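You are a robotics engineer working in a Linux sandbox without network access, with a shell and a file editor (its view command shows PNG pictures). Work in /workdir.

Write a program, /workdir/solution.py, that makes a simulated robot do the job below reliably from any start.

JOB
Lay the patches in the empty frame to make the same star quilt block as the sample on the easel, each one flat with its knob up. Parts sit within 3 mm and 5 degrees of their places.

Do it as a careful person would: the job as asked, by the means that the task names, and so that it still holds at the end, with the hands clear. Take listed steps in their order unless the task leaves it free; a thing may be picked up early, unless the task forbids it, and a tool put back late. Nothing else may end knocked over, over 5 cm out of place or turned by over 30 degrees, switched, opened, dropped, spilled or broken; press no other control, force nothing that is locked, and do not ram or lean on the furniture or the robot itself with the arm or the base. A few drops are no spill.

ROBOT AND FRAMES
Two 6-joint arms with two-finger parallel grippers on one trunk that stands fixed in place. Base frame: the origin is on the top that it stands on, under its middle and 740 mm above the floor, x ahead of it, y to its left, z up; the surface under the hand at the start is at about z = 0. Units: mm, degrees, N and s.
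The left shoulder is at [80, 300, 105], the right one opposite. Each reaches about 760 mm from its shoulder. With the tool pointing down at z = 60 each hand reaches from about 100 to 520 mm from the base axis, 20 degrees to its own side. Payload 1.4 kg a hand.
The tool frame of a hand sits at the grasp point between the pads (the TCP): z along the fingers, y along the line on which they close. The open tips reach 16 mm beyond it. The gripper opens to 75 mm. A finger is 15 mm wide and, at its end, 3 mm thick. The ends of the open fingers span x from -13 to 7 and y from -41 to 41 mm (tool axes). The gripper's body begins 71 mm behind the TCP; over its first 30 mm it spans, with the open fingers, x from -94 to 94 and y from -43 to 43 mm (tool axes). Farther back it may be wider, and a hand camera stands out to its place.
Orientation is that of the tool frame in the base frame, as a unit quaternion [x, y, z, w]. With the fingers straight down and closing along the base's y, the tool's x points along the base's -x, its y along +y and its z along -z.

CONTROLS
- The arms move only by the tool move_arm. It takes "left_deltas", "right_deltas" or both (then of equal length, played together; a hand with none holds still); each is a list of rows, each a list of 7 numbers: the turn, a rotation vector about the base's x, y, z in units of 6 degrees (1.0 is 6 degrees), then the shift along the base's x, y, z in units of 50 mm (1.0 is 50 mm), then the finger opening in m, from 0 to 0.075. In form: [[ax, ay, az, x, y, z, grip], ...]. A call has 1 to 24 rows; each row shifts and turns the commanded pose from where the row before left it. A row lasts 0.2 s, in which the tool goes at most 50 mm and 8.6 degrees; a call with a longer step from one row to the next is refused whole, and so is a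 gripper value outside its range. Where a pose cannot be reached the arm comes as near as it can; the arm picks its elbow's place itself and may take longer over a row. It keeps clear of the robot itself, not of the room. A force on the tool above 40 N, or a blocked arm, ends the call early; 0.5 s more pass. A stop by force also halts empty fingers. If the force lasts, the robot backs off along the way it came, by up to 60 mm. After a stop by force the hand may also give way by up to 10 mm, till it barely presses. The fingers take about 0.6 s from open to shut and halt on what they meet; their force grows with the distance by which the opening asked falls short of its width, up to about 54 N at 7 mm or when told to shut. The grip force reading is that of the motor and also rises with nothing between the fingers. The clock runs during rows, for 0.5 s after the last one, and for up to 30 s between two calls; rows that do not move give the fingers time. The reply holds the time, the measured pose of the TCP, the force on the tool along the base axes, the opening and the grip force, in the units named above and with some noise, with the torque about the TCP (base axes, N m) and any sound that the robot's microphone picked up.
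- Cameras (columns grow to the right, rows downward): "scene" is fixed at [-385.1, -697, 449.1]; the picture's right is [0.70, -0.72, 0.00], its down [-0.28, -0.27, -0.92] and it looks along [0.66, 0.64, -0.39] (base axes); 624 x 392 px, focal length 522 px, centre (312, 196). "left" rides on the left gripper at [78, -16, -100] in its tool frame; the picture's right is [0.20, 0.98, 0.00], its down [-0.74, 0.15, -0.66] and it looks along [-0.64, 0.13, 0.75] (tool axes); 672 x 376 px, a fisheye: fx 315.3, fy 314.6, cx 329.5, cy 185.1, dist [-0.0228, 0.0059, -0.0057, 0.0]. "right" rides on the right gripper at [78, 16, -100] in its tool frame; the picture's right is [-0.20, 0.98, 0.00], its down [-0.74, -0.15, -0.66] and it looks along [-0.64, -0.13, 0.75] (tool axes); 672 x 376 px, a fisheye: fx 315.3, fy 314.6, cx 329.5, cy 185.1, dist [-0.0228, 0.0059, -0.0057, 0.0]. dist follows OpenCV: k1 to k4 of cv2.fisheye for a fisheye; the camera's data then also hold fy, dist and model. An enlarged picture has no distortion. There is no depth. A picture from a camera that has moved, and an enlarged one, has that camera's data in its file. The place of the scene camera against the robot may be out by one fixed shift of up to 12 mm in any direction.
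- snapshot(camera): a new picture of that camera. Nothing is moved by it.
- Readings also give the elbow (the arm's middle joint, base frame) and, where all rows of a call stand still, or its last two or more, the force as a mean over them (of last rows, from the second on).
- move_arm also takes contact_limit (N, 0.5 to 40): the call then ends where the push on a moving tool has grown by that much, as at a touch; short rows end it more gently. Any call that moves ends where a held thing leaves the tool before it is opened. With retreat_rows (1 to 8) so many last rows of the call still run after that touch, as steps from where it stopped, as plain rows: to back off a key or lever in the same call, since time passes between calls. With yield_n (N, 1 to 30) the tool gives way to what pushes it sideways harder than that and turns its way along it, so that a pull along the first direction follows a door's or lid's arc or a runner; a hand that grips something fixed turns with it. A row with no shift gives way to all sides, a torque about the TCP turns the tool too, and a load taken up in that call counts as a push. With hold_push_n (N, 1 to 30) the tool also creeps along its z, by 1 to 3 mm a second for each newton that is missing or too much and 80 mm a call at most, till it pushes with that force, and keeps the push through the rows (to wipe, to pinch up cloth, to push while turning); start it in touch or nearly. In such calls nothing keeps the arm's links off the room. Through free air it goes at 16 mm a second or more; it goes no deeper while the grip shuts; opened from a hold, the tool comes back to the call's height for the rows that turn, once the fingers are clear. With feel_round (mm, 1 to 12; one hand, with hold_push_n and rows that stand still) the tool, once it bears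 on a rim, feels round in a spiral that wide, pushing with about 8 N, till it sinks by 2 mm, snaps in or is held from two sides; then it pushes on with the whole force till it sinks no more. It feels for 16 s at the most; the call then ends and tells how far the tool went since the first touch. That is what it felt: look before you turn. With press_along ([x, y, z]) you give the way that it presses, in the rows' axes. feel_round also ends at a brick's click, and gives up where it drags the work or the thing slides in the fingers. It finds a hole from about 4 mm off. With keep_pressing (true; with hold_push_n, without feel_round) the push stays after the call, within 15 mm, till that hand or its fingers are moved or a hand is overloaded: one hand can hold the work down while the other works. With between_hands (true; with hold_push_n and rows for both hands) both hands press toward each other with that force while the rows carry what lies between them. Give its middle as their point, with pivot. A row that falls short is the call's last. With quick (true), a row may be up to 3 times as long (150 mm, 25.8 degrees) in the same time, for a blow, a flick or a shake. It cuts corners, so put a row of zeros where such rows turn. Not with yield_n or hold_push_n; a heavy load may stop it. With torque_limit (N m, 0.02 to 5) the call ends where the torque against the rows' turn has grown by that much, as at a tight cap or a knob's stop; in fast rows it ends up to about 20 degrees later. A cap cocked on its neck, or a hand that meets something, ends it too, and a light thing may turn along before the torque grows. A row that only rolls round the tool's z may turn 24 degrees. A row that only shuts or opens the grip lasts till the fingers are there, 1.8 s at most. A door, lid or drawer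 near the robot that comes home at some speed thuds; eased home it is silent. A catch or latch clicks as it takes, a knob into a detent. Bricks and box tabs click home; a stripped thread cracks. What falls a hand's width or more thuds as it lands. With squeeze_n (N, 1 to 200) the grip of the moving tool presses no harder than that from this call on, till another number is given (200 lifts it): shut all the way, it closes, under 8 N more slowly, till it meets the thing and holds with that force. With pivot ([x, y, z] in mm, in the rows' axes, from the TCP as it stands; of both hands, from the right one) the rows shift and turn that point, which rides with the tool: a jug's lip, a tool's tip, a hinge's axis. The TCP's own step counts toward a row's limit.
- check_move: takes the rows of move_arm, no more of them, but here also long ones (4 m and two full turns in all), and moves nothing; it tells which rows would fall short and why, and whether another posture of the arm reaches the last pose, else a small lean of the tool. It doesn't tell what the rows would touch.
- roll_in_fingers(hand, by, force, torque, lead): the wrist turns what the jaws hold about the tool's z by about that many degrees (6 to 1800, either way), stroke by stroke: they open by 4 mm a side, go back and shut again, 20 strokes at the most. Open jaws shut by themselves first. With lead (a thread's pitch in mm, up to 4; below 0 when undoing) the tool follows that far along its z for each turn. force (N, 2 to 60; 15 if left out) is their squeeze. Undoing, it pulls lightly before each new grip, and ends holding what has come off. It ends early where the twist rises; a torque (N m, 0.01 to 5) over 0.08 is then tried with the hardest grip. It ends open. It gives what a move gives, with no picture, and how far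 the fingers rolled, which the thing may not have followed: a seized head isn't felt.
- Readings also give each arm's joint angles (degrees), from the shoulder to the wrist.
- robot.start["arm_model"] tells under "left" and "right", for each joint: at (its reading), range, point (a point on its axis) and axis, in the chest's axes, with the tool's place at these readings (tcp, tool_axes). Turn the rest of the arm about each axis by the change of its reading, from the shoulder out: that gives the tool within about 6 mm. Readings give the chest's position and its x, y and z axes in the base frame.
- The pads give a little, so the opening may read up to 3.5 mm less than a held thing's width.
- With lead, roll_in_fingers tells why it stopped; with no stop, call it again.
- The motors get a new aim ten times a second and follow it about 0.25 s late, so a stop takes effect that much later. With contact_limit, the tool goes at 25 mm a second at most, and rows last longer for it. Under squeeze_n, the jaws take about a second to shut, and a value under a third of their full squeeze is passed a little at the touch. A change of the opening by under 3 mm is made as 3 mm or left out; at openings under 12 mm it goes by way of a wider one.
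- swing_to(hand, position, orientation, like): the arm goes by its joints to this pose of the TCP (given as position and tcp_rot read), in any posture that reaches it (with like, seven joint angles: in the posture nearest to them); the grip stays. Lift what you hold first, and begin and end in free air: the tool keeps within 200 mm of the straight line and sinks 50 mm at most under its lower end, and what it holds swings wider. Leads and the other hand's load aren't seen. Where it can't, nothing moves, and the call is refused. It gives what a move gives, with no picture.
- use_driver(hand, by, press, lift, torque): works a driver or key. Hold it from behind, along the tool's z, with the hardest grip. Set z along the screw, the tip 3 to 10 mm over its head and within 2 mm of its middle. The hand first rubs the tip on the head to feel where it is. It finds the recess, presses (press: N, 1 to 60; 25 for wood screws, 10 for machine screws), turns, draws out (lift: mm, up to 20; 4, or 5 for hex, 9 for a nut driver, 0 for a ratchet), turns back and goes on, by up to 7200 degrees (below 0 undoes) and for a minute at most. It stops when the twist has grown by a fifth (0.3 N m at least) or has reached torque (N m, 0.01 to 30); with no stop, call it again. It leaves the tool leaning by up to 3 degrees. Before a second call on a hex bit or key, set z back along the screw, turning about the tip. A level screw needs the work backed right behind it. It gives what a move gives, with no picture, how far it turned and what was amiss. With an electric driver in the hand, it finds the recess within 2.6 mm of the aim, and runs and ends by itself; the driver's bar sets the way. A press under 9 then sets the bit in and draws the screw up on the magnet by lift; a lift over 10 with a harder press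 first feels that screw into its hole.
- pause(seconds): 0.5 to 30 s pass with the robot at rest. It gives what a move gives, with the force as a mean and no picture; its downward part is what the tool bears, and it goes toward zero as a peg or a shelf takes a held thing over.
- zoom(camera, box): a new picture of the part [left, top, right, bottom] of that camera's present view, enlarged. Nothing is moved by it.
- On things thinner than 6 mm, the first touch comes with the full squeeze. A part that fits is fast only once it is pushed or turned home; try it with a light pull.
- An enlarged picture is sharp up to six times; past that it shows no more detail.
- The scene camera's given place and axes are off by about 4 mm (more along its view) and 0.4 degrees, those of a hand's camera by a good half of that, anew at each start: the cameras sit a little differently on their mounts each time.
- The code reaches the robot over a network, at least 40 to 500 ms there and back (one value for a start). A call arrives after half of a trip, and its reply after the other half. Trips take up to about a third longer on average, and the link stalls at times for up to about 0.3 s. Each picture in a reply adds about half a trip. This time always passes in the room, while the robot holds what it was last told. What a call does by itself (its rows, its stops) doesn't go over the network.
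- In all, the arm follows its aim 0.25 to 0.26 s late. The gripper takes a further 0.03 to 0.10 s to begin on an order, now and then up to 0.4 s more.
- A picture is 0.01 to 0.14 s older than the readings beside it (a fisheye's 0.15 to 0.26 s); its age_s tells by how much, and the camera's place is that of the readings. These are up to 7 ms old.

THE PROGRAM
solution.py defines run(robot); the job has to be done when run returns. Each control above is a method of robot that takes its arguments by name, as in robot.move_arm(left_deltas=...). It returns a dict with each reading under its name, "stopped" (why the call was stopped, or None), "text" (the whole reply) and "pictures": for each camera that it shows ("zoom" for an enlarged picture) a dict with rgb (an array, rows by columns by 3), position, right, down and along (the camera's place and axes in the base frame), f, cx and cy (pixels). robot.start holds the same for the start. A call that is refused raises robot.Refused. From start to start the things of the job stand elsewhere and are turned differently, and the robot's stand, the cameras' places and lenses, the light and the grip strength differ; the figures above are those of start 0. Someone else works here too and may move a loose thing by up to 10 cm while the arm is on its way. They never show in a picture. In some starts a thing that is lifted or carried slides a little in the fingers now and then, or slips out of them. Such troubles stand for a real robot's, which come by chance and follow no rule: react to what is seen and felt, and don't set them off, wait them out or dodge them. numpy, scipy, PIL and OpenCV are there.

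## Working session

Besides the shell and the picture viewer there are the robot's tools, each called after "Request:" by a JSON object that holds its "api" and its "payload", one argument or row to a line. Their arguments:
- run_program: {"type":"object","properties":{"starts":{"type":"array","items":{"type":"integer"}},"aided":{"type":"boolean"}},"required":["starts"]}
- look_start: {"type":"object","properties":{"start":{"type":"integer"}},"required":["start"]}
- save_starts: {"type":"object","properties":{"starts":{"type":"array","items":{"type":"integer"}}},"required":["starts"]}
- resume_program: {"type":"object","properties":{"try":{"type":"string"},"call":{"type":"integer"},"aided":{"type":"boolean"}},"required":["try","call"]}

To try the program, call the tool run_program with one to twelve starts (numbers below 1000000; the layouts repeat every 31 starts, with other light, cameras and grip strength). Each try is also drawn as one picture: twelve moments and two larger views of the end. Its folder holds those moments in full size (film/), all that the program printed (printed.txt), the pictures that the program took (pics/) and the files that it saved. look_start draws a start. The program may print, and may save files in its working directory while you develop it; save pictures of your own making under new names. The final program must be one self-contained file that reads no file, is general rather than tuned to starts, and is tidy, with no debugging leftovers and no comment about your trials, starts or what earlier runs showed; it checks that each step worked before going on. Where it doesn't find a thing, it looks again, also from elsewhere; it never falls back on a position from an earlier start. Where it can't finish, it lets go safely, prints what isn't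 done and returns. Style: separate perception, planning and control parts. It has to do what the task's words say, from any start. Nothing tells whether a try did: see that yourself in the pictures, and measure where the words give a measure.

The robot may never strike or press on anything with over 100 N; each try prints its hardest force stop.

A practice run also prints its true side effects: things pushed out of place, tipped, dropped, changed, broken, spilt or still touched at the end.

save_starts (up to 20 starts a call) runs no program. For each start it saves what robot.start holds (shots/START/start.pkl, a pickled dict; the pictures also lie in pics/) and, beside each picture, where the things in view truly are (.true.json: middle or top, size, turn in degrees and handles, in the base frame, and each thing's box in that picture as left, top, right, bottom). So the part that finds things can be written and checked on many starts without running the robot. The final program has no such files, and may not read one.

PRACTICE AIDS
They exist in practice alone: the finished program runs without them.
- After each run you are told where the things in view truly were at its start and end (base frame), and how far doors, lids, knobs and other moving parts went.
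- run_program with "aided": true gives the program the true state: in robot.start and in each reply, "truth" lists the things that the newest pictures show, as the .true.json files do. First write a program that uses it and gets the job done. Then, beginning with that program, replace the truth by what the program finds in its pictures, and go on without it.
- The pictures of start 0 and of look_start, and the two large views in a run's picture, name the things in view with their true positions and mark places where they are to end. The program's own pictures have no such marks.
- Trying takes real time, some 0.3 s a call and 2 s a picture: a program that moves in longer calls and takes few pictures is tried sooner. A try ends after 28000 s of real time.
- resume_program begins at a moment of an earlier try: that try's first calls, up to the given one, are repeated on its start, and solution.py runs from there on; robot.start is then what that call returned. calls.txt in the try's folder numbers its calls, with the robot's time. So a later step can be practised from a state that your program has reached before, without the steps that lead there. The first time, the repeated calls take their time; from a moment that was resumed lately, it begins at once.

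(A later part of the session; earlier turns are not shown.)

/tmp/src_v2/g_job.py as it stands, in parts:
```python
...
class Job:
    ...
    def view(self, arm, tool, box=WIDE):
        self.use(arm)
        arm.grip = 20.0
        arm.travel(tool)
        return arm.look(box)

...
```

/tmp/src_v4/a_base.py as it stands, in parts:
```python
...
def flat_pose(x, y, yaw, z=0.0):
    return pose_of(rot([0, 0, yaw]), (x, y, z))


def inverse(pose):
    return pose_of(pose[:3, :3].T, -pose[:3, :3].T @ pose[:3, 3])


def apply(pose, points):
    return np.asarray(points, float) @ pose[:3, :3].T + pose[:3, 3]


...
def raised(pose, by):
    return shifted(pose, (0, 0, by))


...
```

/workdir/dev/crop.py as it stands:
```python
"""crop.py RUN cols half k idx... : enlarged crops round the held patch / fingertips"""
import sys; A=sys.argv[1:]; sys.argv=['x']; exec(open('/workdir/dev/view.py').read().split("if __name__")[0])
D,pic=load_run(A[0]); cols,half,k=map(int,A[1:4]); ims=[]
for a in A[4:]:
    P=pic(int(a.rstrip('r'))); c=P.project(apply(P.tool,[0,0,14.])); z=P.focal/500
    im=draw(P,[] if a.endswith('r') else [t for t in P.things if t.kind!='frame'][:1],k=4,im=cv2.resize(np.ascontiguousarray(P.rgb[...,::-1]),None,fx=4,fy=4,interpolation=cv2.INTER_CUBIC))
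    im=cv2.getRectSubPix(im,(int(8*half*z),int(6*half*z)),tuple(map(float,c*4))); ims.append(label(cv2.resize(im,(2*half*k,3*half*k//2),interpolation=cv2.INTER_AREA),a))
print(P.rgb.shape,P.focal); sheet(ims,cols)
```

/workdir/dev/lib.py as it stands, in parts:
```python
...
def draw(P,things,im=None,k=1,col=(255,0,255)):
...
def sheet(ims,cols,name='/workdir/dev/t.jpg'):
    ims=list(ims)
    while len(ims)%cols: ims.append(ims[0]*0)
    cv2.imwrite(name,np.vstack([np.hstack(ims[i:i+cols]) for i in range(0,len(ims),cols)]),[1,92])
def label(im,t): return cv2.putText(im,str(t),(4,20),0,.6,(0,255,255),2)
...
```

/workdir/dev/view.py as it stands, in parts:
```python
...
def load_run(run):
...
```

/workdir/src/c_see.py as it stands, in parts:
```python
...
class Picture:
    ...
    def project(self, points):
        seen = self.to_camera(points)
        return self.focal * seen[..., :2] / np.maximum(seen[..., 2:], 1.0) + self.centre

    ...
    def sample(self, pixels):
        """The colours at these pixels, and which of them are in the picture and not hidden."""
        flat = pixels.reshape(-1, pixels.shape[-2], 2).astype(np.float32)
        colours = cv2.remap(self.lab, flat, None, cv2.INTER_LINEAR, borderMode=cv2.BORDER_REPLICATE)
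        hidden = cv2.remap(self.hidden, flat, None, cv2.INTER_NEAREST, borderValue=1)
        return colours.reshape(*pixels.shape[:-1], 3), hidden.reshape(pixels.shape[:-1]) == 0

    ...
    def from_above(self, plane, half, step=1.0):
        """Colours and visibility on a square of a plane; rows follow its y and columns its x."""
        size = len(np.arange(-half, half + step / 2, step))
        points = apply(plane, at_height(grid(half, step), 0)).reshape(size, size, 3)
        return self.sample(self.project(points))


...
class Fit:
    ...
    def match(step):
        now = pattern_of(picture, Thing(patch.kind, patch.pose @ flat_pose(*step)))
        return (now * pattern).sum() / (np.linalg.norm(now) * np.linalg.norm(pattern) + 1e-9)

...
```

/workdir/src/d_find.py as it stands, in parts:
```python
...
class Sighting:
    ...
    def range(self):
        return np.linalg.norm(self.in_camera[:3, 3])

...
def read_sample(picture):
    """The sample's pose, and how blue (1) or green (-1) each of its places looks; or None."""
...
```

Request:
{"api": "run_program", "payload": {
  "starts": [85,88,64,65,67,71,72,74]
}}

```text
start 85: the program ran to its end; ended at 807 s after 420 calls; force stops 0; side effects: none; picture: runs/023_start85/film.png
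truly, at the start (base frame, mm): centre patch middle [397.0, -28.0, 11.0], turned -105.0 degrees; blue point patch middle [94.0, -15.0, 11.0], turned -14.0 degrees; blue point patch middle [364.0, -497.0, 11.0], turned -17.0 degrees; blue point patch middle [203.0, -100.0, 11.0], turned -96.0 degrees; blue point patch middle [220.0, -520.0, 11.0], turned -100.0 degrees; green point patch middle [471.0, -486.0, 11.0], turned -60.0 degrees; green point patch middle [34.0, 152.0, 11.0], turned -22.0 degrees; green point patch middle [73.0, -86.0, 11.0], turned 82.0 degrees; green point patch middle [295.0, -530.0, 11.0], turned -15.0 degrees; large triangle patch middle [388.0, 149.0, 11.0], turned -98.0 degrees; large triangle patch middle [475.0, -590.0, 11.0], turned 160.0 degrees; large triangle patch middle [246.0, -609.0, 11.0], turned -176.0 degrees; large triangle patch middle [417.0, -230.0, 11.0], turned 85.0 degrees; corner patch middle [395.0, -675.0, 11.0], turned -176.0 degrees; corner patch middle [175.0, -25.0, 11.0], turned 58.0 degrees; corner patch middle [253.0, 161.0, 11.0], turned 57.0 degrees
truly, at the end (base frame, mm): centre patch middle [260.0, -250.0, 19.0], turned -180.0 degrees; blue point patch middle [283.0, -317.0, 19.0], turned 179.0 degrees; blue point patch middle [327.0, -226.0, 19.0], turned -90.0 degrees; blue point patch middle [194.0, -274.0, 19.0], turned 89.0 degrees; blue point patch middle [237.0, -184.0, 19.0], turned 0.0 degrees; green point patch middle [282.0, -183.0, 19.0], turned 0.0 degrees; green point patch middle [237.0, -317.0, 19.0], turned -179.0 degrees; green point patch middle [192.0, -226.0, 19.0], turned 91.0 degrees; green point patch middle [328.0, -274.0, 19.0], turned -90.0 degrees; large triangle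 patch middle [191.0, -251.0, 19.0], turned 90.0 degrees; large triangle patch middle [261.0, -319.0, 19.0], turned -180.0 degrees; large triangle patch middle [259.0, -182.0, 19.0], turned 0.0 degrees; large triangle patch middle [329.0, -249.0, 19.0], turned -90.0 degrees; corner patch middle [192.0, -318.0, 19.0], turned 180.0 degrees; corner patch middle [328.0, -182.0, 19.0], turned 0.0 degrees; corner patch middle [328.0, -318.0, 19.0], turned -90.0 degrees
laid 17 worst 2.0

start 88: the program ran to its end; ended at 1190 s after 659 calls; force stops 0; side effects: none; picture: runs/023_start88/film.png
truly, at the start (base frame, mm): centre patch middle [361.0, -26.0, 11.0], turned -87.0 degrees; blue point patch middle [129.0, -125.0, 11.0], turned 124.0 degrees; blue point patch middle [387.0, -490.0, 11.0], turned -82.0 degrees; blue point patch middle [452.0, -6.0, 11.0], turned -15.0 degrees; blue point patch middle [552.0, -355.0, 11.0], turned -27.0 degrees; green point patch middle [63.0, -525.0, 11.0], turned -82.0 degrees; green point patch middle [242.0, 88.0, 11.0], turned 141.0 degrees; green point patch middle [566.0, -11.0, 11.0], turned -87.0 degrees; green point patch middle [342.0, -359.0, 11.0], turned -45.0 degrees; large triangle patch middle [351.0, 183.0, 11.0], turned 125.0 degrees; large triangle patch middle [478.0, -550.0, 11.0], turned -80.0 degrees; large triangle patch middle [266.0, -554.0, 11.0], turned 89.0 degrees; large triangle patch middle [482.0, -232.0, 11.0], turned 96.0 degrees; corner patch middle [242.0, -430.0, 11.0], turned -65.0 degrees; corner patch middle [241.0, 258.0, 11.0], turned -65.0 degrees; corner patch middle [211.0, 12.0, 11.0], turned 117.0 degrees
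truly, at the end (base frame, mm): centre patch middle [311.0, -201.0, 19.0], turned -90.0 degrees; blue point patch middle [286.0, -133.0, 19.0], turned 1.0 degrees; blue point patch middle [244.0, -222.0, 19.0], turned 90.0 degrees; blue point patch middle [378.0, -176.0, 19.0], turned -89.0 degrees; blue point patch middle [334.0, -268.0, 19.0], turned 180.0 degrees; green point patch middle [244.0, -178.0, 19.0], turned 90.0 degrees; green point patch middle [333.0, -133.0, 19.0], turned 1.0 degrees; green point patch middle [287.0, -267.0, 19.0], turned 180.0 degrees; green point patch middle [378.0, -223.0, 19.0], turned -90.0 degrees; large triangle patch middle [310.0, -269.0, 19.0], turned 180.0 degrees; large triangle patch middle [242.0, -200.0, 19.0], turned 90.0 degrees; large triangle patch middle [379.0, -200.0, 19.0], turned -90.0 degrees; large triangle patch middle [311.0, -131.0, 19.0], turned 0.0 degrees; corner patch middle [242.0, -132.0, 19.0], turned 0.0 degrees; corner patch middle [379.0, -268.0, 19.0], turned -180.0 degrees; corner patch middle [379.0, -132.0, 19.0], turned 90.0 degrees
laid 17 worst 1.9

start 64: the program ran to its end; ended at 896 s after 484 calls; force stops 0; side effects: none; picture: runs/023_start64/film.png
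truly, at the start (base frame, mm): centre patch middle [560.0, 208.0, 11.0], turned 27.0 degrees; blue point patch middle [269.0, 159.0, 11.0], turned -47.0 degrees; blue point patch middle [299.0, -276.0, 11.0], turned 12.0 degrees; blue point patch middle [443.0, 166.0, 11.0], turned -166.0 degrees; blue point patch middle [190.0, -180.0, 11.0], turned -98.0 degrees; green point patch middle [457.0, -407.0, 11.0], turned 60.0 degrees; green point patch middle [538.0, 446.0, 11.0], turned -39.0 degrees; green point patch middle [494.0, 85.0, 11.0], turned -92.0 degrees; green point patch middle [115.0, 0.0, 11.0], turned -102.0 degrees; large triangle patch middle [337.0, 448.0, 11.0], turned 138.0 degrees; large triangle patch middle [484.0, -162.0, 11.0], turned 146.0 degrees; large triangle patch middle [265.0, -433.0, 11.0], turned 6.0 degrees; large triangle patch middle [490.0, -43.0, 11.0], turned 171.0 degrees; corner patch middle [460.0, -261.0, 11.0], turned -94.0 degrees; corner patch middle [395.0, 298.0, 11.0], turned -7.0 degrees; corner patch middle [256.0, 307.0, 11.0], turned 97.0 degrees
truly, at the end (base frame, mm): centre patch middle [310.0, 0.0, 19.0], turned 0.0 degrees; blue point patch middle [377.0, 23.0, 19.0], turned -90.0 degrees; blue point patch middle [243.0, -23.0, 19.0], turned 90.0 degrees; blue point patch middle [287.0, 67.0, 19.0], turned -1.0 degrees; blue point patch middle [333.0, -67.0, 19.0], turned -180.0 degrees; green point patch middle [376.0, -23.0, 19.0], turned -90.0 degrees; green point patch middle [287.0, -67.0, 19.0], turned -180.0 degrees; green point patch middle [243.0, 23.0, 19.0], turned 89.0 degrees; green point patch middle [333.0, 67.0, 19.0], turned 0.0 degrees; large triangle patch middle [379.0, 0.0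, 19.0], turned -90.0 degrees; large triangle patch middle [242.0, 0.0, 19.0], turned 90.0 degrees; large triangle patch middle [310.0, 68.0, 19.0], turned 0.0 degrees; large triangle patch middle [309.0, -69.0, 19.0], turned -180.0 degrees; corner patch middle [242.0, -68.0, 19.0], turned 0.0 degrees; corner patch middle [378.0, 68.0, 19.0], turned -90.0 degrees; corner patch middle [242.0, 68.0, 19.0], turned 180.0 degrees
laid 17 worst 1.3

start 65: the program ran to its end; ended at 1006 s after 547 calls; force stops 0; side effects: none; picture: runs/023_start65/film.png
truly, at the start (base frame, mm): centre patch middle [541.0, 170.0, 11.0], turned -76.0 degrees; blue point patch middle [134.0, 76.0, 11.0], turned -58.0 degrees; blue point patch middle [179.0, -315.0, 11.0], turned 16.0 degrees; blue point patch middle [412.0, 192.0, 11.0], turned 177.0 degrees; green point patch middle [178.0, -459.0, 11.0], turned 62.0 degrees; green point patch middle [113.0, 177.0, 11.0], turned 51.0 degrees; green point patch middle [512.0, 23.0, 11.0], turned 91.0 degrees; large triangle patch middle [482.0, 295.0, 11.0], turned -132.0 degrees; large triangle patch middle [382.0, -280.0, 11.0], turned -69.0 degrees; large triangle patch middle [516.0, -255.0, 11.0], turned 113.0 degrees; large triangle patch middle [495.0, -117.0, 11.0], turned -2.0 degrees; corner patch middle [290.0, -235.0, 11.0], turned 0.0 degrees; corner patch middle [266.0, 131.0, 11.0], turned 112.0 degrees; corner patch middle [229.0, 399.0, 11.0], turned -68.0 degrees; corner patch middle [414.0, -442.0, 11.0], turned -136.0 degrees; thread spool middle [460.0, 480.0, 25.0], turned -90.0 degrees
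truly, at the end (base frame, mm): centre patch middle [310.0, -48.0, 19.0], turned 89.0 degrees; blue point patch middle [286.0, 18.0, 19.0], turned 0.0 degrees; blue point patch middle [332.0, -116.0, 19.0], turned -180.0 degrees; blue point patch middle [376.0, -26.0, 19.0], turned -90.0 degrees; blue point patch middle [243.0, -73.0, 19.0], turned 90.0 degrees; green point patch middle [376.0, -74.0, 19.0], turned -90.0 degrees; green point patch middle [244.0, -26.0, 19.0], turned 90.0 degrees; green point patch middle [288.0, -117.0, 19.0], turned -180.0 degrees; green point patch middle [333.0, 18.0, 19.0], turned 0.0 degrees; large triangle patch middle [309.0, 18.0, 19.0], turned 0.0 degrees; large triangle patch middle [379.0, -50.0, 19.0], turned -90.0 degrees; large triangle patch middle [311.0, -119.0, 19.0], turned -180.0 degrees; large triangle patch middle [242.0, -51.0, 19.0], turned 90.0 degrees; corner patch middle [378.0, -118.0, 19.0], turned -90.0 degrees; corner patch middle [378.0, 18.0, 19.0], turned 90.0 degrees; corner patch middle [242.0, 18.0, 19.0], turned 0.0 degrees
laid 17 worst 1.9

start 67: the program ran to its end; ended at 891 s after 455 calls; force stops 0; side effects: none; picture: runs/023_start67/film.png
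truly, at the start (base frame, mm): centre patch middle [533.0, -50.0, 11.0], turned -101.0 degrees; blue point patch middle [499.0, -508.0, 11.0], turned 180.0 degrees; blue point patch middle [103.0, 174.0, 11.0], turned 66.0 degrees; blue point patch middle [476.0, -183.0, 11.0], turned 67.0 degrees; green point patch middle [264.0, -380.0, 11.0], turned -47.0 degrees; green point patch middle [398.0, 115.0, 11.0], turned -136.0 degrees; green point patch middle [122.0, -189.0, 11.0], turned -2.0 degrees; green point patch middle [387.0, -389.0, 11.0], turned 81.0 degrees; large triangle patch middle [534.0, 82.0, 11.0], turned 97.0 degrees; large triangle patch middle [487.0, -340.0, 11.0], turned 81.0 degrees; large triangle patch middle [435.0, -614.0, 11.0], turned -161.0 degrees; large triangle patch middle [365.0, -6.0, 11.0], turned 10.0 degrees; corner patch middle [138.0, -388.0, 11.0], turned -74.0 degrees; corner patch middle [271.0, 144.0, 11.0], turned -114.0 degrees; corner patch middle [400.0, 207.0, 11.0], turned 24.0 degrees; corner patch middle [339.0, -508.0, 11.0], turned -110.0 degrees
truly, at the end (base frame, mm): centre patch middle [311.0, -201.0, 19.0], turned -180.0 degrees; blue point patch middle [334.0, -267.0, 19.0], turned -179.0 degrees; blue point patch middle [243.0, -223.0, 19.0], turned 90.0 degrees; blue point patch middle [286.0, -133.0, 19.0], turned 0.0 degrees; blue point patch middle [377.0, -177.0, 19.0], turned -90.0 degrees; green point patch middle [333.0, -133.0, 19.0], turned 0.0 degrees; green point patch middle [243.0, -175.0, 19.0], turned 90.0 degrees; green point patch middle [287.0, -268.0, 19.0], turned 180.0 degrees; green point patch middle [377.0, -223.0, 19.0], turned -89.0 degrees; large triangle patch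 middle [309.0, -269.0, 19.0], turned 180.0 degrees; large triangle patch middle [379.0, -199.0, 19.0], turned -90.0 degrees; large triangle patch middle [241.0, -200.0, 19.0], turned 90.0 degrees; large triangle patch middle [309.0, -132.0, 19.0], turned -1.0 degrees; corner patch middle [242.0, -268.0, 19.0], turned 180.0 degrees; corner patch middle [242.0, -132.0, 19.0], turned -90.0 degrees; corner patch middle [378.0, -268.0, 19.0], turned -90.0 degrees
laid 17 worst 1.2

start 71: the program ran to its end; ended at 1223 s after 567 calls; force stops 0; side effects: none; picture: runs/023_start71/film.png
truly, at the start (base frame, mm): centre patch middle [334.0, 216.0, 11.0], turned -6.0 degrees; blue point patch middle [98.0, -76.0, 11.0], turned -43.0 degrees; blue point patch middle [238.0, 178.0, 11.0], turned 133.0 degrees; blue point patch middle [220.0, -367.0, 11.0], turned 109.0 degrees; green point patch middle [358.0, -429.0, 11.0], turned -4.0 degrees; green point patch middle [147.0, 233.0, 11.0], turned -103.0 degrees; green point patch middle [466.0, 266.0, 11.0], turned -103.0 degrees; green point patch middle [470.0, -189.0, 11.0], turned -43.0 degrees; large triangle patch middle [449.0, 449.0, 11.0], turned 95.0 degrees; large triangle patch middle [504.0, -350.0, 11.0], turned 28.0 degrees; large triangle patch middle [403.0, -328.0, 11.0], turned -79.0 degrees; large triangle patch middle [469.0, 56.0, 11.0], turned 91.0 degrees; corner patch middle [321.0, -347.0, 11.0], turned -39.0 degrees; corner patch middle [40.0, 159.0, 11.0], turned 6.0 degrees; corner patch middle [259.0, 418.0, 11.0], turned 129.0 degrees; corner patch middle [226.0, -259.0, 11.0], turned -89.0 degrees
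truly, at the end (base frame, mm): centre patch middle [309.0, 0.0, 19.0], turned -90.0 degrees; blue point patch middle [287.0, 67.0, 19.0], turned 0.0 degrees; blue point patch middle [333.0, -68.0, 19.0], turned -180.0 degrees; blue point patch middle [377.0, 25.0, 19.0], turned -90.0 degrees; blue point patch middle [243.0, -24.0, 19.0], turned 90.0 degrees; green point patch middle [333.0, 67.0, 19.0], turned 0.0 degrees; green point patch middle [287.0, -67.0, 19.0], turned 180.0 degrees; green point patch middle [378.0, -23.0, 19.0], turned -90.0 degrees; green point patch middle [243.0, 23.0, 19.0], turned 90.0 degrees; large triangle patch middle [379.0, 0.0, 19.0], turned -90.0 degrees; large triangle patch middle [310.0, -69.0, 19.0], turned 180.0 degrees; large triangle patch middle [242.0, -1.0, 19.0], turned 90.0 degrees; large triangle patch middle [311.0, 69.0, 19.0], turned 0.0 degrees; corner patch middle [242.0, 68.0, 19.0], turned 0.0 degrees; corner patch middle [378.0, -68.0, 19.0], turned 90.0 degrees; corner patch middle [378.0, 68.0, 19.0], turned 90.0 degrees
laid 17 worst 1.3

start 72: the program ran to its end; ended at 890 s after 490 calls; force stops 0; side effects: none; picture: runs/023_start72/film.png
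truly, at the start (base frame, mm): centre patch middle [495.0, -89.0, 11.0], turned 120.0 degrees; blue point patch middle [267.0, -23.0, 11.0], turned -52.0 degrees; blue point patch middle [383.0, -622.0, 11.0], turned -26.0 degrees; blue point patch middle [152.0, 29.0, 11.0], turned 110.0 degrees; blue point patch middle [63.0, -445.0, 11.0], turned 74.0 degrees; green point patch middle [214.0, -473.0, 11.0], turned -72.0 degrees; green point patch middle [442.0, 30.0, 11.0], turned 141.0 degrees; green point patch middle [340.0, -30.0, 11.0], turned 164.0 degrees; green point patch middle [423.0, -191.0, 11.0], turned 99.0 degrees; large triangle patch middle [457.0, 177.0, 11.0], turned 163.0 degrees; large triangle patch middle [423.0, -406.0, 11.0], turned -103.0 degrees; large triangle patch middle [440.0, -282.0, 11.0], turned 92.0 degrees; corner patch middle [422.0, -526.0, 11.0], turned 112.0 degrees; corner patch middle [90.0, -52.0, 11.0], turned 31.0 degrees; corner patch middle [54.0, 145.0, 11.0], turned -67.0 degrees; corner patch middle [314.0, -520.0, 11.0], turned 127.0 degrees
truly, at the end (base frame, mm): centre patch middle [260.0, -250.0, 19.0], turned 90.0 degrees; blue point patch middle [236.0, -182.0, 19.0], turned 0.0 degrees; blue point patch middle [282.0, -318.0, 19.0], turned 180.0 degrees; blue point patch middle [326.0, -227.0, 19.0], turned -90.0 degrees; blue point patch middle [194.0, -274.0, 19.0], turned 90.0 degrees; green point patch middle [193.0, -227.0, 19.0], turned 90.0 degrees; green point patch middle [236.0, -317.0, 19.0], turned 180.0 degrees; green point patch middle [327.0, -274.0, 19.0], turned -90.0 degrees; green point patch middle [285.0, -183.0, 19.0], turned 0.0 degrees; large triangle patch middle [259.0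, -318.0, 19.0], turned 180.0 degrees; large triangle patch middle [260.0, -181.0, 19.0], turned 0.0 degrees; large triangle patch middle [191.0, -250.0, 19.0], turned 90.0 degrees; large triangle patch middle [329.0, -250.0, 19.0], turned -90.0 degrees; corner patch middle [192.0, -182.0, 19.0], turned 180.0 degrees; corner patch middle [327.0, -318.0, 19.0], turned -90.0 degrees; corner patch middle [192.0, -318.0, 19.0], turned 180.0 degrees
laid 17 worst 1.6

start 74: the program ran to its end; ended at 988 s after 536 calls; force stops 0; side effects: none; picture: runs/023_start74/film.png
truly, at the start (base frame, mm): centre patch middle [515.0, 163.0, 11.0], turned -132.0 degrees; blue point patch middle [130.0, -29.0, 11.0], turned -9.0 degrees; blue point patch middle [301.0, -438.0, 11.0], turned 65.0 degrees; blue point patch middle [388.0, 180.0, 11.0], turned 120.0 degrees; green point patch middle [166.0, -376.0, 11.0], turned 165.0 degrees; green point patch middle [223.0, 327.0, 11.0], turned -36.0 degrees; green point patch middle [293.0, 210.0, 11.0], turned -86.0 degrees; green point patch middle [91.0, -179.0, 11.0], turned 90.0 degrees; large triangle patch middle [511.0, 422.0, 11.0], turned -83.0 degrees; large triangle patch middle [423.0, -219.0, 11.0], turned -174.0 degrees; large triangle patch middle [450.0, -372.0, 11.0], turned -42.0 degrees; large triangle patch middle [499.0, -99.0, 11.0], turned 140.0 degrees; corner patch middle [263.0, -165.0, 11.0], turned 104.0 degrees; corner patch middle [33.0, 96.0, 11.0], turned 26.0 degrees; corner patch middle [372.0, 405.0, 11.0], turned -76.0 degrees; corner patch middle [327.0, -345.0, 11.0], turned -62.0 degrees
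truly, at the end (base frame, mm): centre patch middle [311.0, 0.0, 19.0], turned -180.0 degrees; blue point patch middle [377.0, 24.0, 19.0], turned -90.0 degrees; blue point patch middle [334.0, -67.0, 19.0], turned 179.0 degrees; blue point patch middle [242.0, -23.0, 19.0], turned 90.0 degrees; blue point patch middle [287.0, 66.0, 19.0], turned 0.0 degrees; green point patch middle [287.0, -67.0, 19.0], turned -180.0 degrees; green point patch middle [334.0, 67.0, 19.0], turned 0.0 degrees; green point patch middle [378.0, -23.0, 19.0], turned -90.0 degrees; green point patch middle [244.0, 23.0, 19.0], turned 90.0 degrees; large triangle patch middle [309.0, 68.0, 19.0], turned 0.0 degrees; large triangle patch middle [378.0, -1.0, 19.0], turned -90.0 degrees; large triangle patch middle [241.0, 0.0, 19.0], turned 90.0 degrees; large triangle patch middle [311.0, -68.0, 19.0], turned 180.0 degrees; corner patch middle [242.0, 68.0, 19.0], turned -180.0 degrees; corner patch middle [378.0, -68.0, 19.0], turned 0.0 degrees; corner patch middle [378.0, 68.0, 19.0], turned -90.0 degrees
laid 17 worst 1.3
```

```bash
cd /workdir; python3 dev/ev.py 023 | cut -c1-260; python3 dev/sum.py 023 | grep -E "^(sample|chart)" | cut -c1-100
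```

```text
== 023_start64
434/p132 greL(544,428) blocked INSPECT
== 023_start65
391/p125 bluR(162,-325) pk[p126 0.04] T:blue is not where it was s 
419/p133 greL(512,31) blockedx6 ih[0.3mm 5° 0.87] T:left arm stopped: out of reach 
512/p156 greR(250,127) INSPECT
== 023_start67
397/p122 bluR(83,2) NR 
419/p129 greR(128,-201) INSPECT
== 023_start71
99/p35 corR(221,-258) NR 
209/p65 larR(402,-325) INSPECT 
387/p115 bluL(78,-77) pk[p116 0.7] T:blue is not where it was sx3 K[p119 0.85 (80,-76,4)] 
405/p119 bluR* CLEAR(80,-76) K[p120 0.88 (80,-76,4)] s 
491/p141 bluR(154,-159) NRx2 
530/p151 greL(127,227) INSPECT
== 023_start72
250/p79 cenR(494,-82) ih[2.3mm 2° 0.98] 
309/p97 greR(334,-15) OFF centre [-1.9  1.6  0.   0. 
330/p104 cenR* CLEAR(260,-245) s 
458/p141 greR(440,48) INSPECT
== 023_start74
46/p20 corL(368,405) blocked 
81/p30 corR(255,-164) blocked 
192/p60 larR(414,-224) blockedx2 
493/p145 greR(149,-363) INSPECT
== 023_start85
61/p26 corR(220,-423) pk[p27 0.27] T:corner is not where it was s 
379/p125 bluR(84,-22) INSPECT
== 023_start88
232/p72 larR(186,160) pk[p73 0.04] T:large is not where it was s 
424/p128 bluR(531,-372) blocked ih[0.7mm 3° 0.65] blockedx3 ih[2.4mm 7° 1.0] blockedx4 T:blue does not go in ih[4.0mm 9° 0.94] 
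521/p155 bluR(346,-385) OFF centre [ 1.8 -1.8  0.   0. 
543/p162 cenR* CLEAR(306,-210) s 
577/p170 greR(557,-35) INSPECT OFF green [ 2.3 -1.   0.   0.  
612/p181 greR* CLEAR(364,-242) s 
627/p183 greR(474,-258) INSPECT
chart 17 [308.   -2.4]
chart 17 [300.7 -49.7]
chart 17 [ 308.1 -199.5]
chart 17 [302.1   1.3]
chart 17 [ 262.  -246.9]
chart 17 [303.2   0.7]
chart 17 [ 257.6 -253.8]
chart 17 [ 304.6 -207.9]
```

View /workdir/runs/023_start88/film.png

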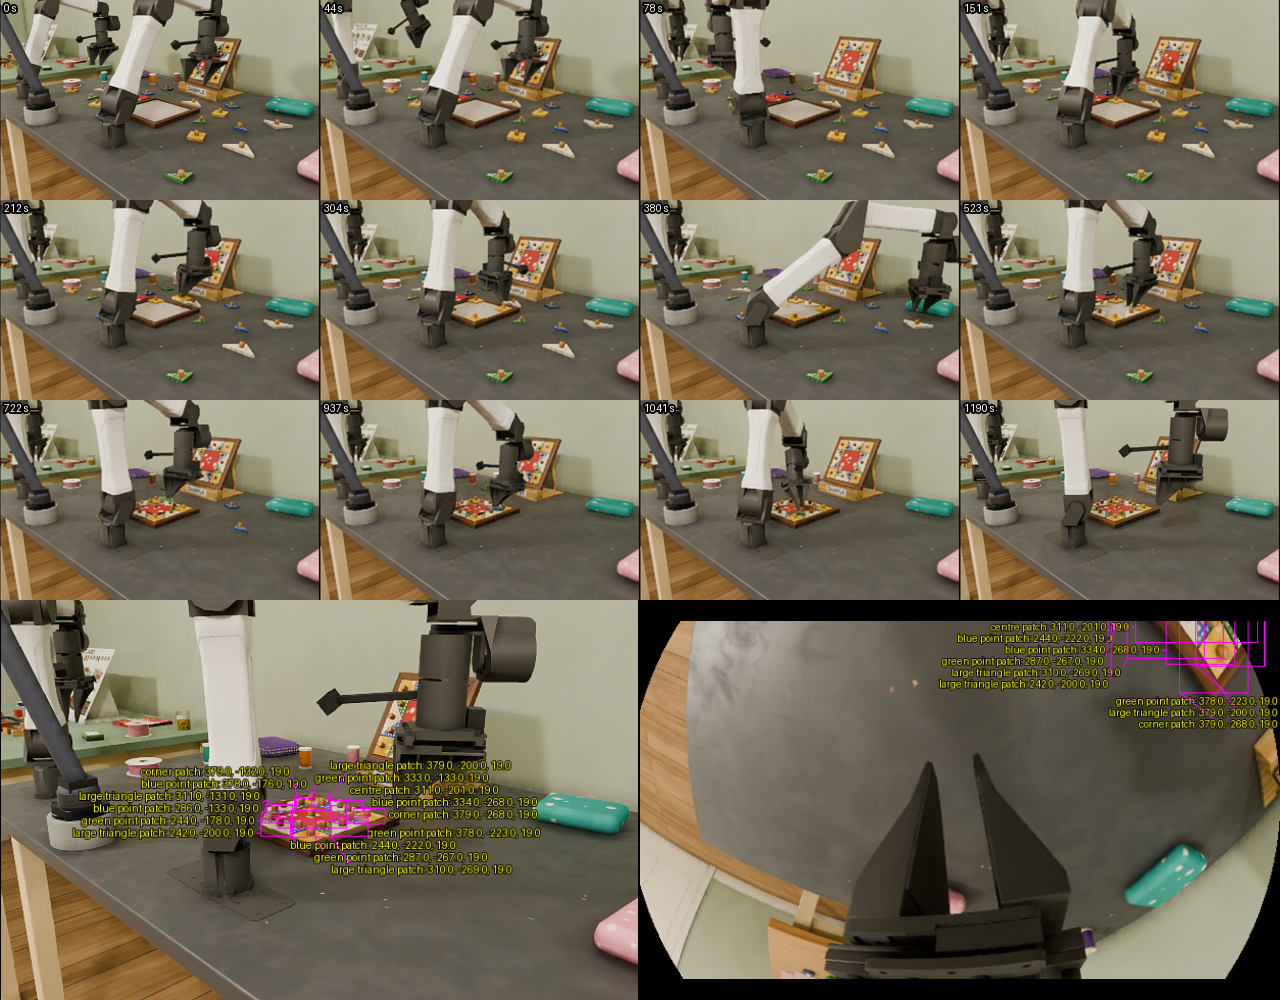

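```bash
cd /workdir; export OMP_NUM_THREADS=1 OPENBLAS_NUM_THREADS=1; cat > dev/cmp.py <<'E'
"""cmp.py RUNGLOB: the sample beside the finished block"""
import sys,re; A=sys.argv[1:]; sys.argv=['x']; exec(open('/workdir/dev/view.py').read().split("if __name__")[0])
ims=[]; S=int(A[1]) if len(A)>1 else 150
def flat(P,T):
    c,_=P.from_above(T,115,.5); return cv2.resize(np.ascontiguousarray((cv2.cvtColor(c,cv2.COLOR_LAB2BGR)*255).astype(np.uint8).transpose(1,0,2)[::-1,::-1]),(S,S),interpolation=cv2.INTER_AREA)
for d in sorted(glob.glob(f'/workdir/runs/{A[0]}*')):
    D,pic=load_run(d[14:]); i=int(re.findall(r'p(\d+) \d+s\] sample',open(d+'/notes.txt').read())[-1]); P=pic(i)
    ims.append(label(flat(P,raised(read_sample(P)[0],0)@flat_pose(0,0,0,16)),d.split('start')[1]))
    B=[k for k in D['keep'] if k[0]=='block'][-1]; ps=[pic(j) for j in range(B[1]-4,B[1]+1)]; ps=[P for P in ps if P.things]
    P=max(ps,key=lambda P:P.from_above(raised(P.things[0].pose,16),100,4)[1].mean()); ims.append(flat(P,raised(P.things[0].pose,16)))
sheet(ims,8)
E
python3 dev/cmp.py 023; for x in "023_start65 133 150" "023_start88 128 156"; do set -- $x; awk -v a=$2 -v b=$3 '{p=substr($2,2)+0} p>=a&&p<=b&&($4=="hover"||$4=="down"||$4=="entry"||$4=="MOVE"||$4=="TROUBLE")' runs/$1/notes.txt | cut -d' ' -f2,4- | tr -s ' ' | cut -c1-100; done
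```

```text
p133 MOVE green left 7.90 [512.2 30.8] [-31.8 -58.2] lay lean -5.00
p135 entry [-0.2 -0.3 0. 0. 0. 0. ] 1.18
p137 hover [-2.2 -1.4 -1.2 0.1 0.3 -0.2]
p138 hover [ 0.8 0.1 -0.4 -0.1 -0.1 0.1]
p139 down [ 2.3 -0.6 8.6 -0.4 -1.1 0.2]
p140 hover [ 1.8 -0.5 2.2 -2.3 2.7 -0.6]
p141 hover [-0.8 -1.1 -0.5 -0. 0.2 -0.3]
p142 hover [ 0.4 0.6 0.6 -0. -0. -0.2]
p143 down [-0.4 -0.9 8.5 -0.6 -0.3 0.2]
p144 hover [ 0.3 0.5 0.6 -0.1 0.1 -0.6]
p145 down [-0.4 -0.2 8.5 -0.6 -0.5 0.6]
p146 hover [-0.1 0.3 0.8 0.1 -0.2 0.1]
p147 down [-0.1 -0.6 8.5 -0.6 -0.1 0. ]
p148 hover [ 0.2 -0.4 2. 0. -0.1 0. ]
p149 down [-0.3 0.2 8.1 -0.2 -0.1 -0.1]
p150 hover [-0. -1.2 -0.9 -1.5 -0.7 0.2]
p128 MOVE blue right 0.21 [ 530.7 -372.3] [ 31.8 -58.2] lay lean -0.00
p130 entry [ 0.4 -0.6 0. 0. 0. 0. ] 0.61
p132 hover [-0.7 -0.3 -0.8 0.2 0.2 -0. ]
p133 hover [-0.2 -0.2 -0.7 0.2 0.1 -0. ]
p134 down [ 1.7 -3.1 8.7 -0.7 -0.9 -0.2]
p135 hover [-1.8 -0.8 1.4 -3.9 0.9 -0.1]
p136 hover [-0.4 -1.1 -0.8 -0.2 -0. 0. ]
p137 hover [ 0.2 0.8 -0.3 0.2 -0. -0. ]
p138 down [ 1.2 -2.5 9.4 -0.6 -0.6 -0. ]
p139 hover [-0.4 -0.6 0.6 -0.3 0. 0. ]
p140 down [ 1.2 0. 9.7 0.1 -0.8 -0. ]
p141 hover [-0.2 -0.4 -0.4 -0.3 0.1 0. ]
p142 down [ 0.7 -0.2 9.7 -0.1 -0.5 -0. ]
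p143 hover [ 2.7 0.5 -0.1 5.6 -4. 0.3]
p144 hover [-0.9 -0.6 -0.2 -0.2 -0.1 0. ]
p145 hover [ 0.1 -0.2 0. -0.2 -0.1 0.1]
p146 down [ 0.5 2. 8.9 0.3 -0.4 -0.1]
p147 hover [ 0.7 1. 2.6 -0.3 0.1 0.1]
p148 hover [-0.4 -0.3 0.9 -0.1 -0.2 -0.2]
p149 down [ 0.2 0.5 8.3 0.1 -0.1 -0.1]
p150 hover [ 0.7 0.2 2. 0.1 -0.3 0.1]
p151 hover [-0.3 -0.1 -1.7 0.1 -0.1 0. ]
p152 down [-1.3 0.6 8.3 -0.2 -0.4 -0.3]
p153 hover [ 0. -0.2 0.3 0.3 0.2 0.1]
p154 down [-0.6 0.4 8.3 -0.3 -0.5 -0.2]
p154 TROUBLE the blue patch does not go in
p155 MOVE blue right 0.00 [ 346.5 -384.6] [ 31.8 -58.2] lay lean -0.00
```

View /workdir/dev/t.jpg

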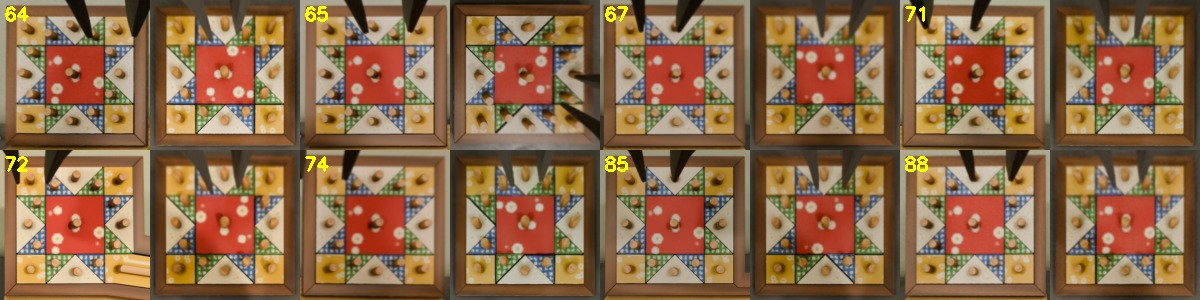

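```bash
cd /workdir; export OMP_NUM_THREADS=1 OPENBLAS_NUM_THREADS=1; ls start0/pics shots/14/pics; python3 - <<'E'
import json,glob
f=sorted(glob.glob('/workdir/shots/14/pics/*scene*.true.json'))[0]; d=json.load(open(f)); T=d if isinstance(d,list) else d.get('things',d)
print(type(d), list(d) if isinstance(d,dict) else len(d))
seen=set()
for t in T:
    if isinstance(t,dict) and t['name'] not in seen: seen.add(t['name']); print(json.dumps(t)[:260])
E
python3 dev/crop.py 023_start65 4 75 2 138 139r 145r 149r; cp dev/t.jpg /tmp/a.jpg;  python3 dev/crop.py 023_start88 4 75 2 133r 134r 142r 154r; python3 -c "
import cv2,numpy as np; cv2.imwrite('/workdir/dev/t.jpg',np.vstack([cv2.imread('/tmp/a.jpg'),cv2.imread('/workdir/dev/t.jpg')]))"
```

```text
shots/14/pics:
000_left.json
000_left.png
000_left.true.json
000_right.json
000_right.png
000_right.true.json
000_scene.json
000_scene.png
000_scene.true.json

start0/pics:
000_left.json
000_left.png
000_right.json
000_right.png
000_scene.json
000_scene.png
<class 'dict'> ['time_s', 'things']
{"name": "centre patch", "centre": [538.0, -59.0, 11.0], "size": [89.0, 89.0, 22.0], "yaw": -170.0, "tilt": 0, "foot_top_z": [0.0, 22.0], "box": [310, 187, 331, 196]}
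{"name": "blue point patch", "centre": [320.0, -511.0, 11.0], "size": [43.0, 43.0, 22.0], "yaw": 160.0, "tilt": 0, "foot_top_z": [0.0, 22.0], "box": [344, 225, 355, 231]}
{"name": "green point patch", "centre": [207.0, -633.0, 11.0], "size": [43.0, 43.0, 22.0], "yaw": 154.0, "tilt": 0, "foot_top_z": [0.0, 22.0], "box": [345, 241, 354, 248]}
{"name": "large triangle patch", "centre": [319.0, 244.0, 11.0], "size": [86.0, 44.0, 22.0], "yaw": 92.0, "tilt": 0, "foot_top_z": [0.0, 22.0], "box": [252, 184, 262, 190]}
{"name": "corner patch", "centre": [288.0, -352.0, 11.0], "size": [44.0, 44.0, 22.0], "yaw": -79.0, "tilt": 0, "foot_top_z": [0.0, 22.0], "box": [317, 217, 329, 224]}
{"name": "thread spool", "centre": [460.0, 330.0, 25.0], "size": [32.0, 30.0, 50.0], "yaw": -90.0, "tilt": 0, "foot_top_z": [0.0, 50.0], "box": [266, 169, 272, 178]}
{"name": "ribbon reel", "centre": [290.0, 350.0, 14.0], "size": [84.0, 84.0, 28.0], "yaw": -90.0, "tilt": 0, "foot_top_z": [0.0, 28.0], "box": [238, 176, 252, 186]}
{"name": "empty frame", "centre": [310.0, -200.0, 7.0], "size": [217.0, 217.0, 14.0], "yaw": -90.0, "tilt": 0, "foot_top_z": [0.0, 14.0], "box": [292, 197, 335, 223]}
(672, 672, 3) 282.8
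(672, 672, 3) 282.8
```

View /workdir/dev/t.jpg

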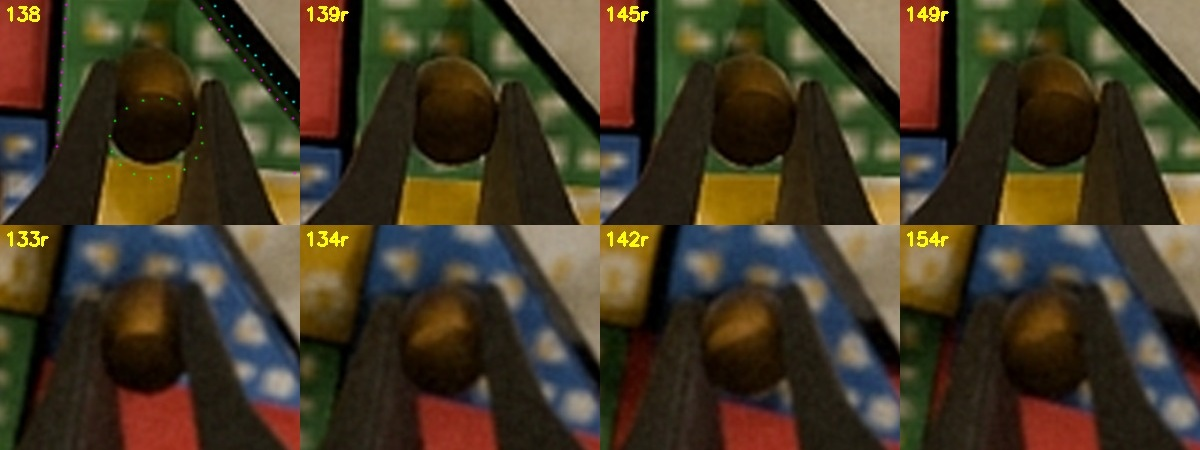

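```bash
cd /workdir; export OMP_NUM_THREADS=1 OPENBLAS_NUM_THREADS=1; grep -hE "p13[4-5] .*(pick|inhand)" runs/023_start65/notes.txt; grep -hE "p1(29|30) .*(pick|inhand)" runs/023_start88/notes.txt; python3 dev/crop.py 023_start65 2 150 2 135 138; cp dev/t.jpg /tmp/a.jpg;  python3 dev/crop.py 023_start88 2 150 2 130 133; python3 -c "
import cv2,numpy as np; cv2.imwrite('/workdir/dev/t.jpg',np.vstack([cv2.imread('/tmp/a.jpg')[:360],cv2.imread('/workdir/dev/t.jpg')[:360]]))"
```

```text
[422 p134 780s] pick ([ 0.8 -5.7  1.2  0.2 -0.1 -0.3] 1.00 0.89)
[427 p135 787s] inhand ([-0.5 -0.2 -1.4  0.1 -1.6 -0. ] 0.91 0.74)
[427 p129 776s] pick ([ 0.9  2.3  2.6 -0.4 -0.2  0.2] 1.00 0.85)
[433 p130 785s] inhand ([-0.1  1.8 -0.3 -0.2 -0.7  0.2] 1.00 0.57)
(672, 672, 3) 282.8
(672, 672, 3) 282.8
```

View /workdir/dev/t.jpg

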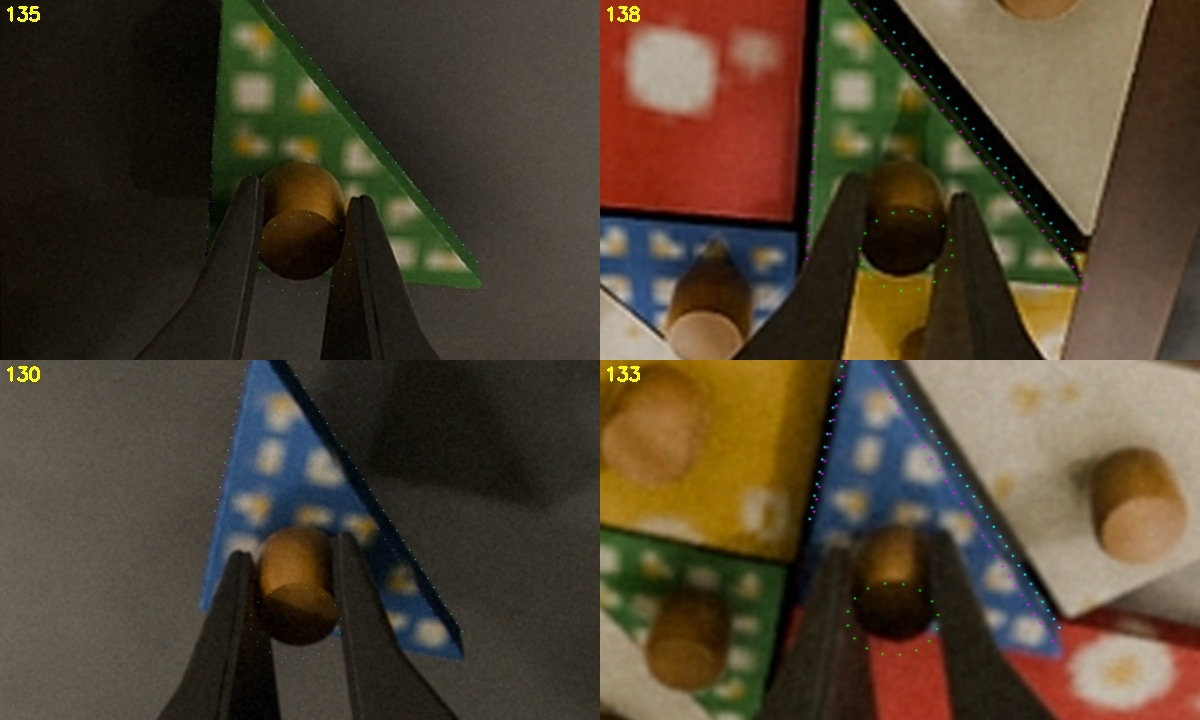

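```bash
cd /workdir; export OMP_NUM_THREADS=1 OPENBLAS_NUM_THREADS=1; cat > dev/t33.py <<'E'
import sys,re; sys.argv=['x']; exec(open('/workdir/dev/view.py').read().split("if __name__")[0])
rows=[]
for d in sorted(glob.glob('/workdir/runs/023*')+glob.glob('/workdir/runs/020*')):
    D,pic=load_run(d[14:]); cur=None
    for l in open(d+'/notes.txt'):
        m=re.match(r'\[\d+ p(\d+) \d+s\] (MOVE|inhand|down|laid) (.*)',l)
        if not m: continue
        v=[float(x) for x in re.findall(r'-?\d+\.?\d*',m[3])]
        if m[2]=='MOVE': cur=dict(run=d[14:],kind=m[3].split()[0],p=None,downs=[]) if ' lay ' in m[3] else None
        elif cur and m[2]=='inhand' and cur['p'] is None and v:
            cur['p']=int(m[1]); P=pic(cur['p']); t=P.things[0]; e=apply(inverse(t.pose),P.eye); u=e[:2]/np.hypot(*e[:2]); cur['ih']=v
            # near rim of the knob's top, along the line of sight
            r=np.arange(0,12,.1); side=u[::-1]*[1,-1]; pts=np.array([[np.r_[-u*np.sqrt(max(k*k-s*s,0))+s*side,22] for k in r] for s in(-2,-1,0,1,2)])
            c=P.sample(P.project(apply(t.pose,pts)))[0].mean(0); g=np.linalg.norm(np.gradient(np.c_[30*np.log(c[:,0]+16),c[:,1:]],axis=0),axis=1); g[r<2.5]=0; g[r>7.5]=0
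            cur['rim']=r[g.argmax()]; cur['e']=e; rows.append(cur)
        elif cur and m[2]=='down': cur['downs'].append(v[2])
for k in ('centre','corner','large','blue','green'):
    R=[r for r in rows if r['kind']==k]; x=np.array([r['rim'] for r in R]); print(k,len(R),np.percentile(x,[5,25,50,75,95]), 'eye',np.median([[np.hypot(*r['e'][:2]),r['e'][2]] for r in R],0))
for r in rows:
    if r['kind'] in('blue','green') and sum(z>3.5 for z in r['downs']): print(r['run'],r['p'],'%.1f'%r['rim'],r['downs'],r['ih'][-2:])
pickle.dump(rows,open('/tmp/rows.pkl','wb'))
E
python3 dev/t33.py
```

```text
Traceback (most recent call last):
  File "/workdir/dev/t33.py", line 11, in <module>
    cur['p']=int(m[1]); P=pic(cur['p']); t=P.things[0]; e=apply(inverse(t.pose),P.eye); u=e[:2]/np.hypot(*e[:2]); cur['ih']=v
                                           ~~~~~~~~^^^
IndexError: list index out of range
```

```bash
cd /workdir; export OMP_NUM_THREADS=1 OPENBLAS_NUM_THREADS=1; sed -i "s/elif cur and m\[2\]=='inhand' and cur\['p'\] is None and v:/elif cur and m[2]=='inhand' and cur['p'] is None and v and any(s[0]==int(m[1]) for s in D['shows']):/" dev/t33.py; python3 dev/t33.py
```

```text
centre 18 [4.49 4.6  4.7  4.8  5.01] eye [ 77.9  127.09]
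corner 65 [4.22 4.4  4.6  4.8  4.9 ] eye [ 78.26 126.48]
large 65 [4.12 4.5  4.6  4.8  5.3 ] eye [ 77.21 127.15]
blue 70 [4.2  4.4  4.6  4.9  5.55] eye [ 78.43 126.9 ]
green 66 [4.4  4.53 4.8  4.9  5.28] eye [ 76.92 127.68]
023_start64 134 4.6 [8.0, 0.3] [0.97, 0.56]
023_start65 135 3.7 [8.6, 8.5, 8.5, 8.5, 8.1, 8.0] [0.91, 0.74]
023_start88 130 3.7 [8.7, 9.4, 9.7, 9.7, 8.9, 8.3, 8.3, 8.3] [1.0, 0.57]
```

```bash
cd /workdir; export OMP_NUM_THREADS=1 OPENBLAS_NUM_THREADS=1; cat > dev/t34.py <<'E'
import sys,re; sys.argv=['x']; exec(open('/workdir/dev/view.py').read().split("if __name__")[0])
ims=[]
for run,i in [('023_start65',135),('023_start88',130),('023_start64',134),('023_start74',None),('023_start85',None),('020_start47',None),('020_start38',None),('023_start71',None)]:
    D,pic=load_run(run)
    if i is None: i=[r['p'] for r in pickle.load(open('/tmp/rows.pkl','rb')) if r['run']==run and r['kind']=='centre'][0]
    P=pic(i); im=(255*(draw(P,[])/255.)**.7).astype(np.uint8); c=P.project(apply(P.tool,[0,0,14.])); z=P.focal/500
    im=cv2.getRectSubPix(im,(int(220*z),int(180*z)),(float(c[0]),float(c[1]+10*z))); ims.append(cv2.resize(im,(300,245),interpolation=cv2.INTER_AREA))
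sheet(ims,4)
E
python3 dev/t34.py
```

```text
(no output)
```

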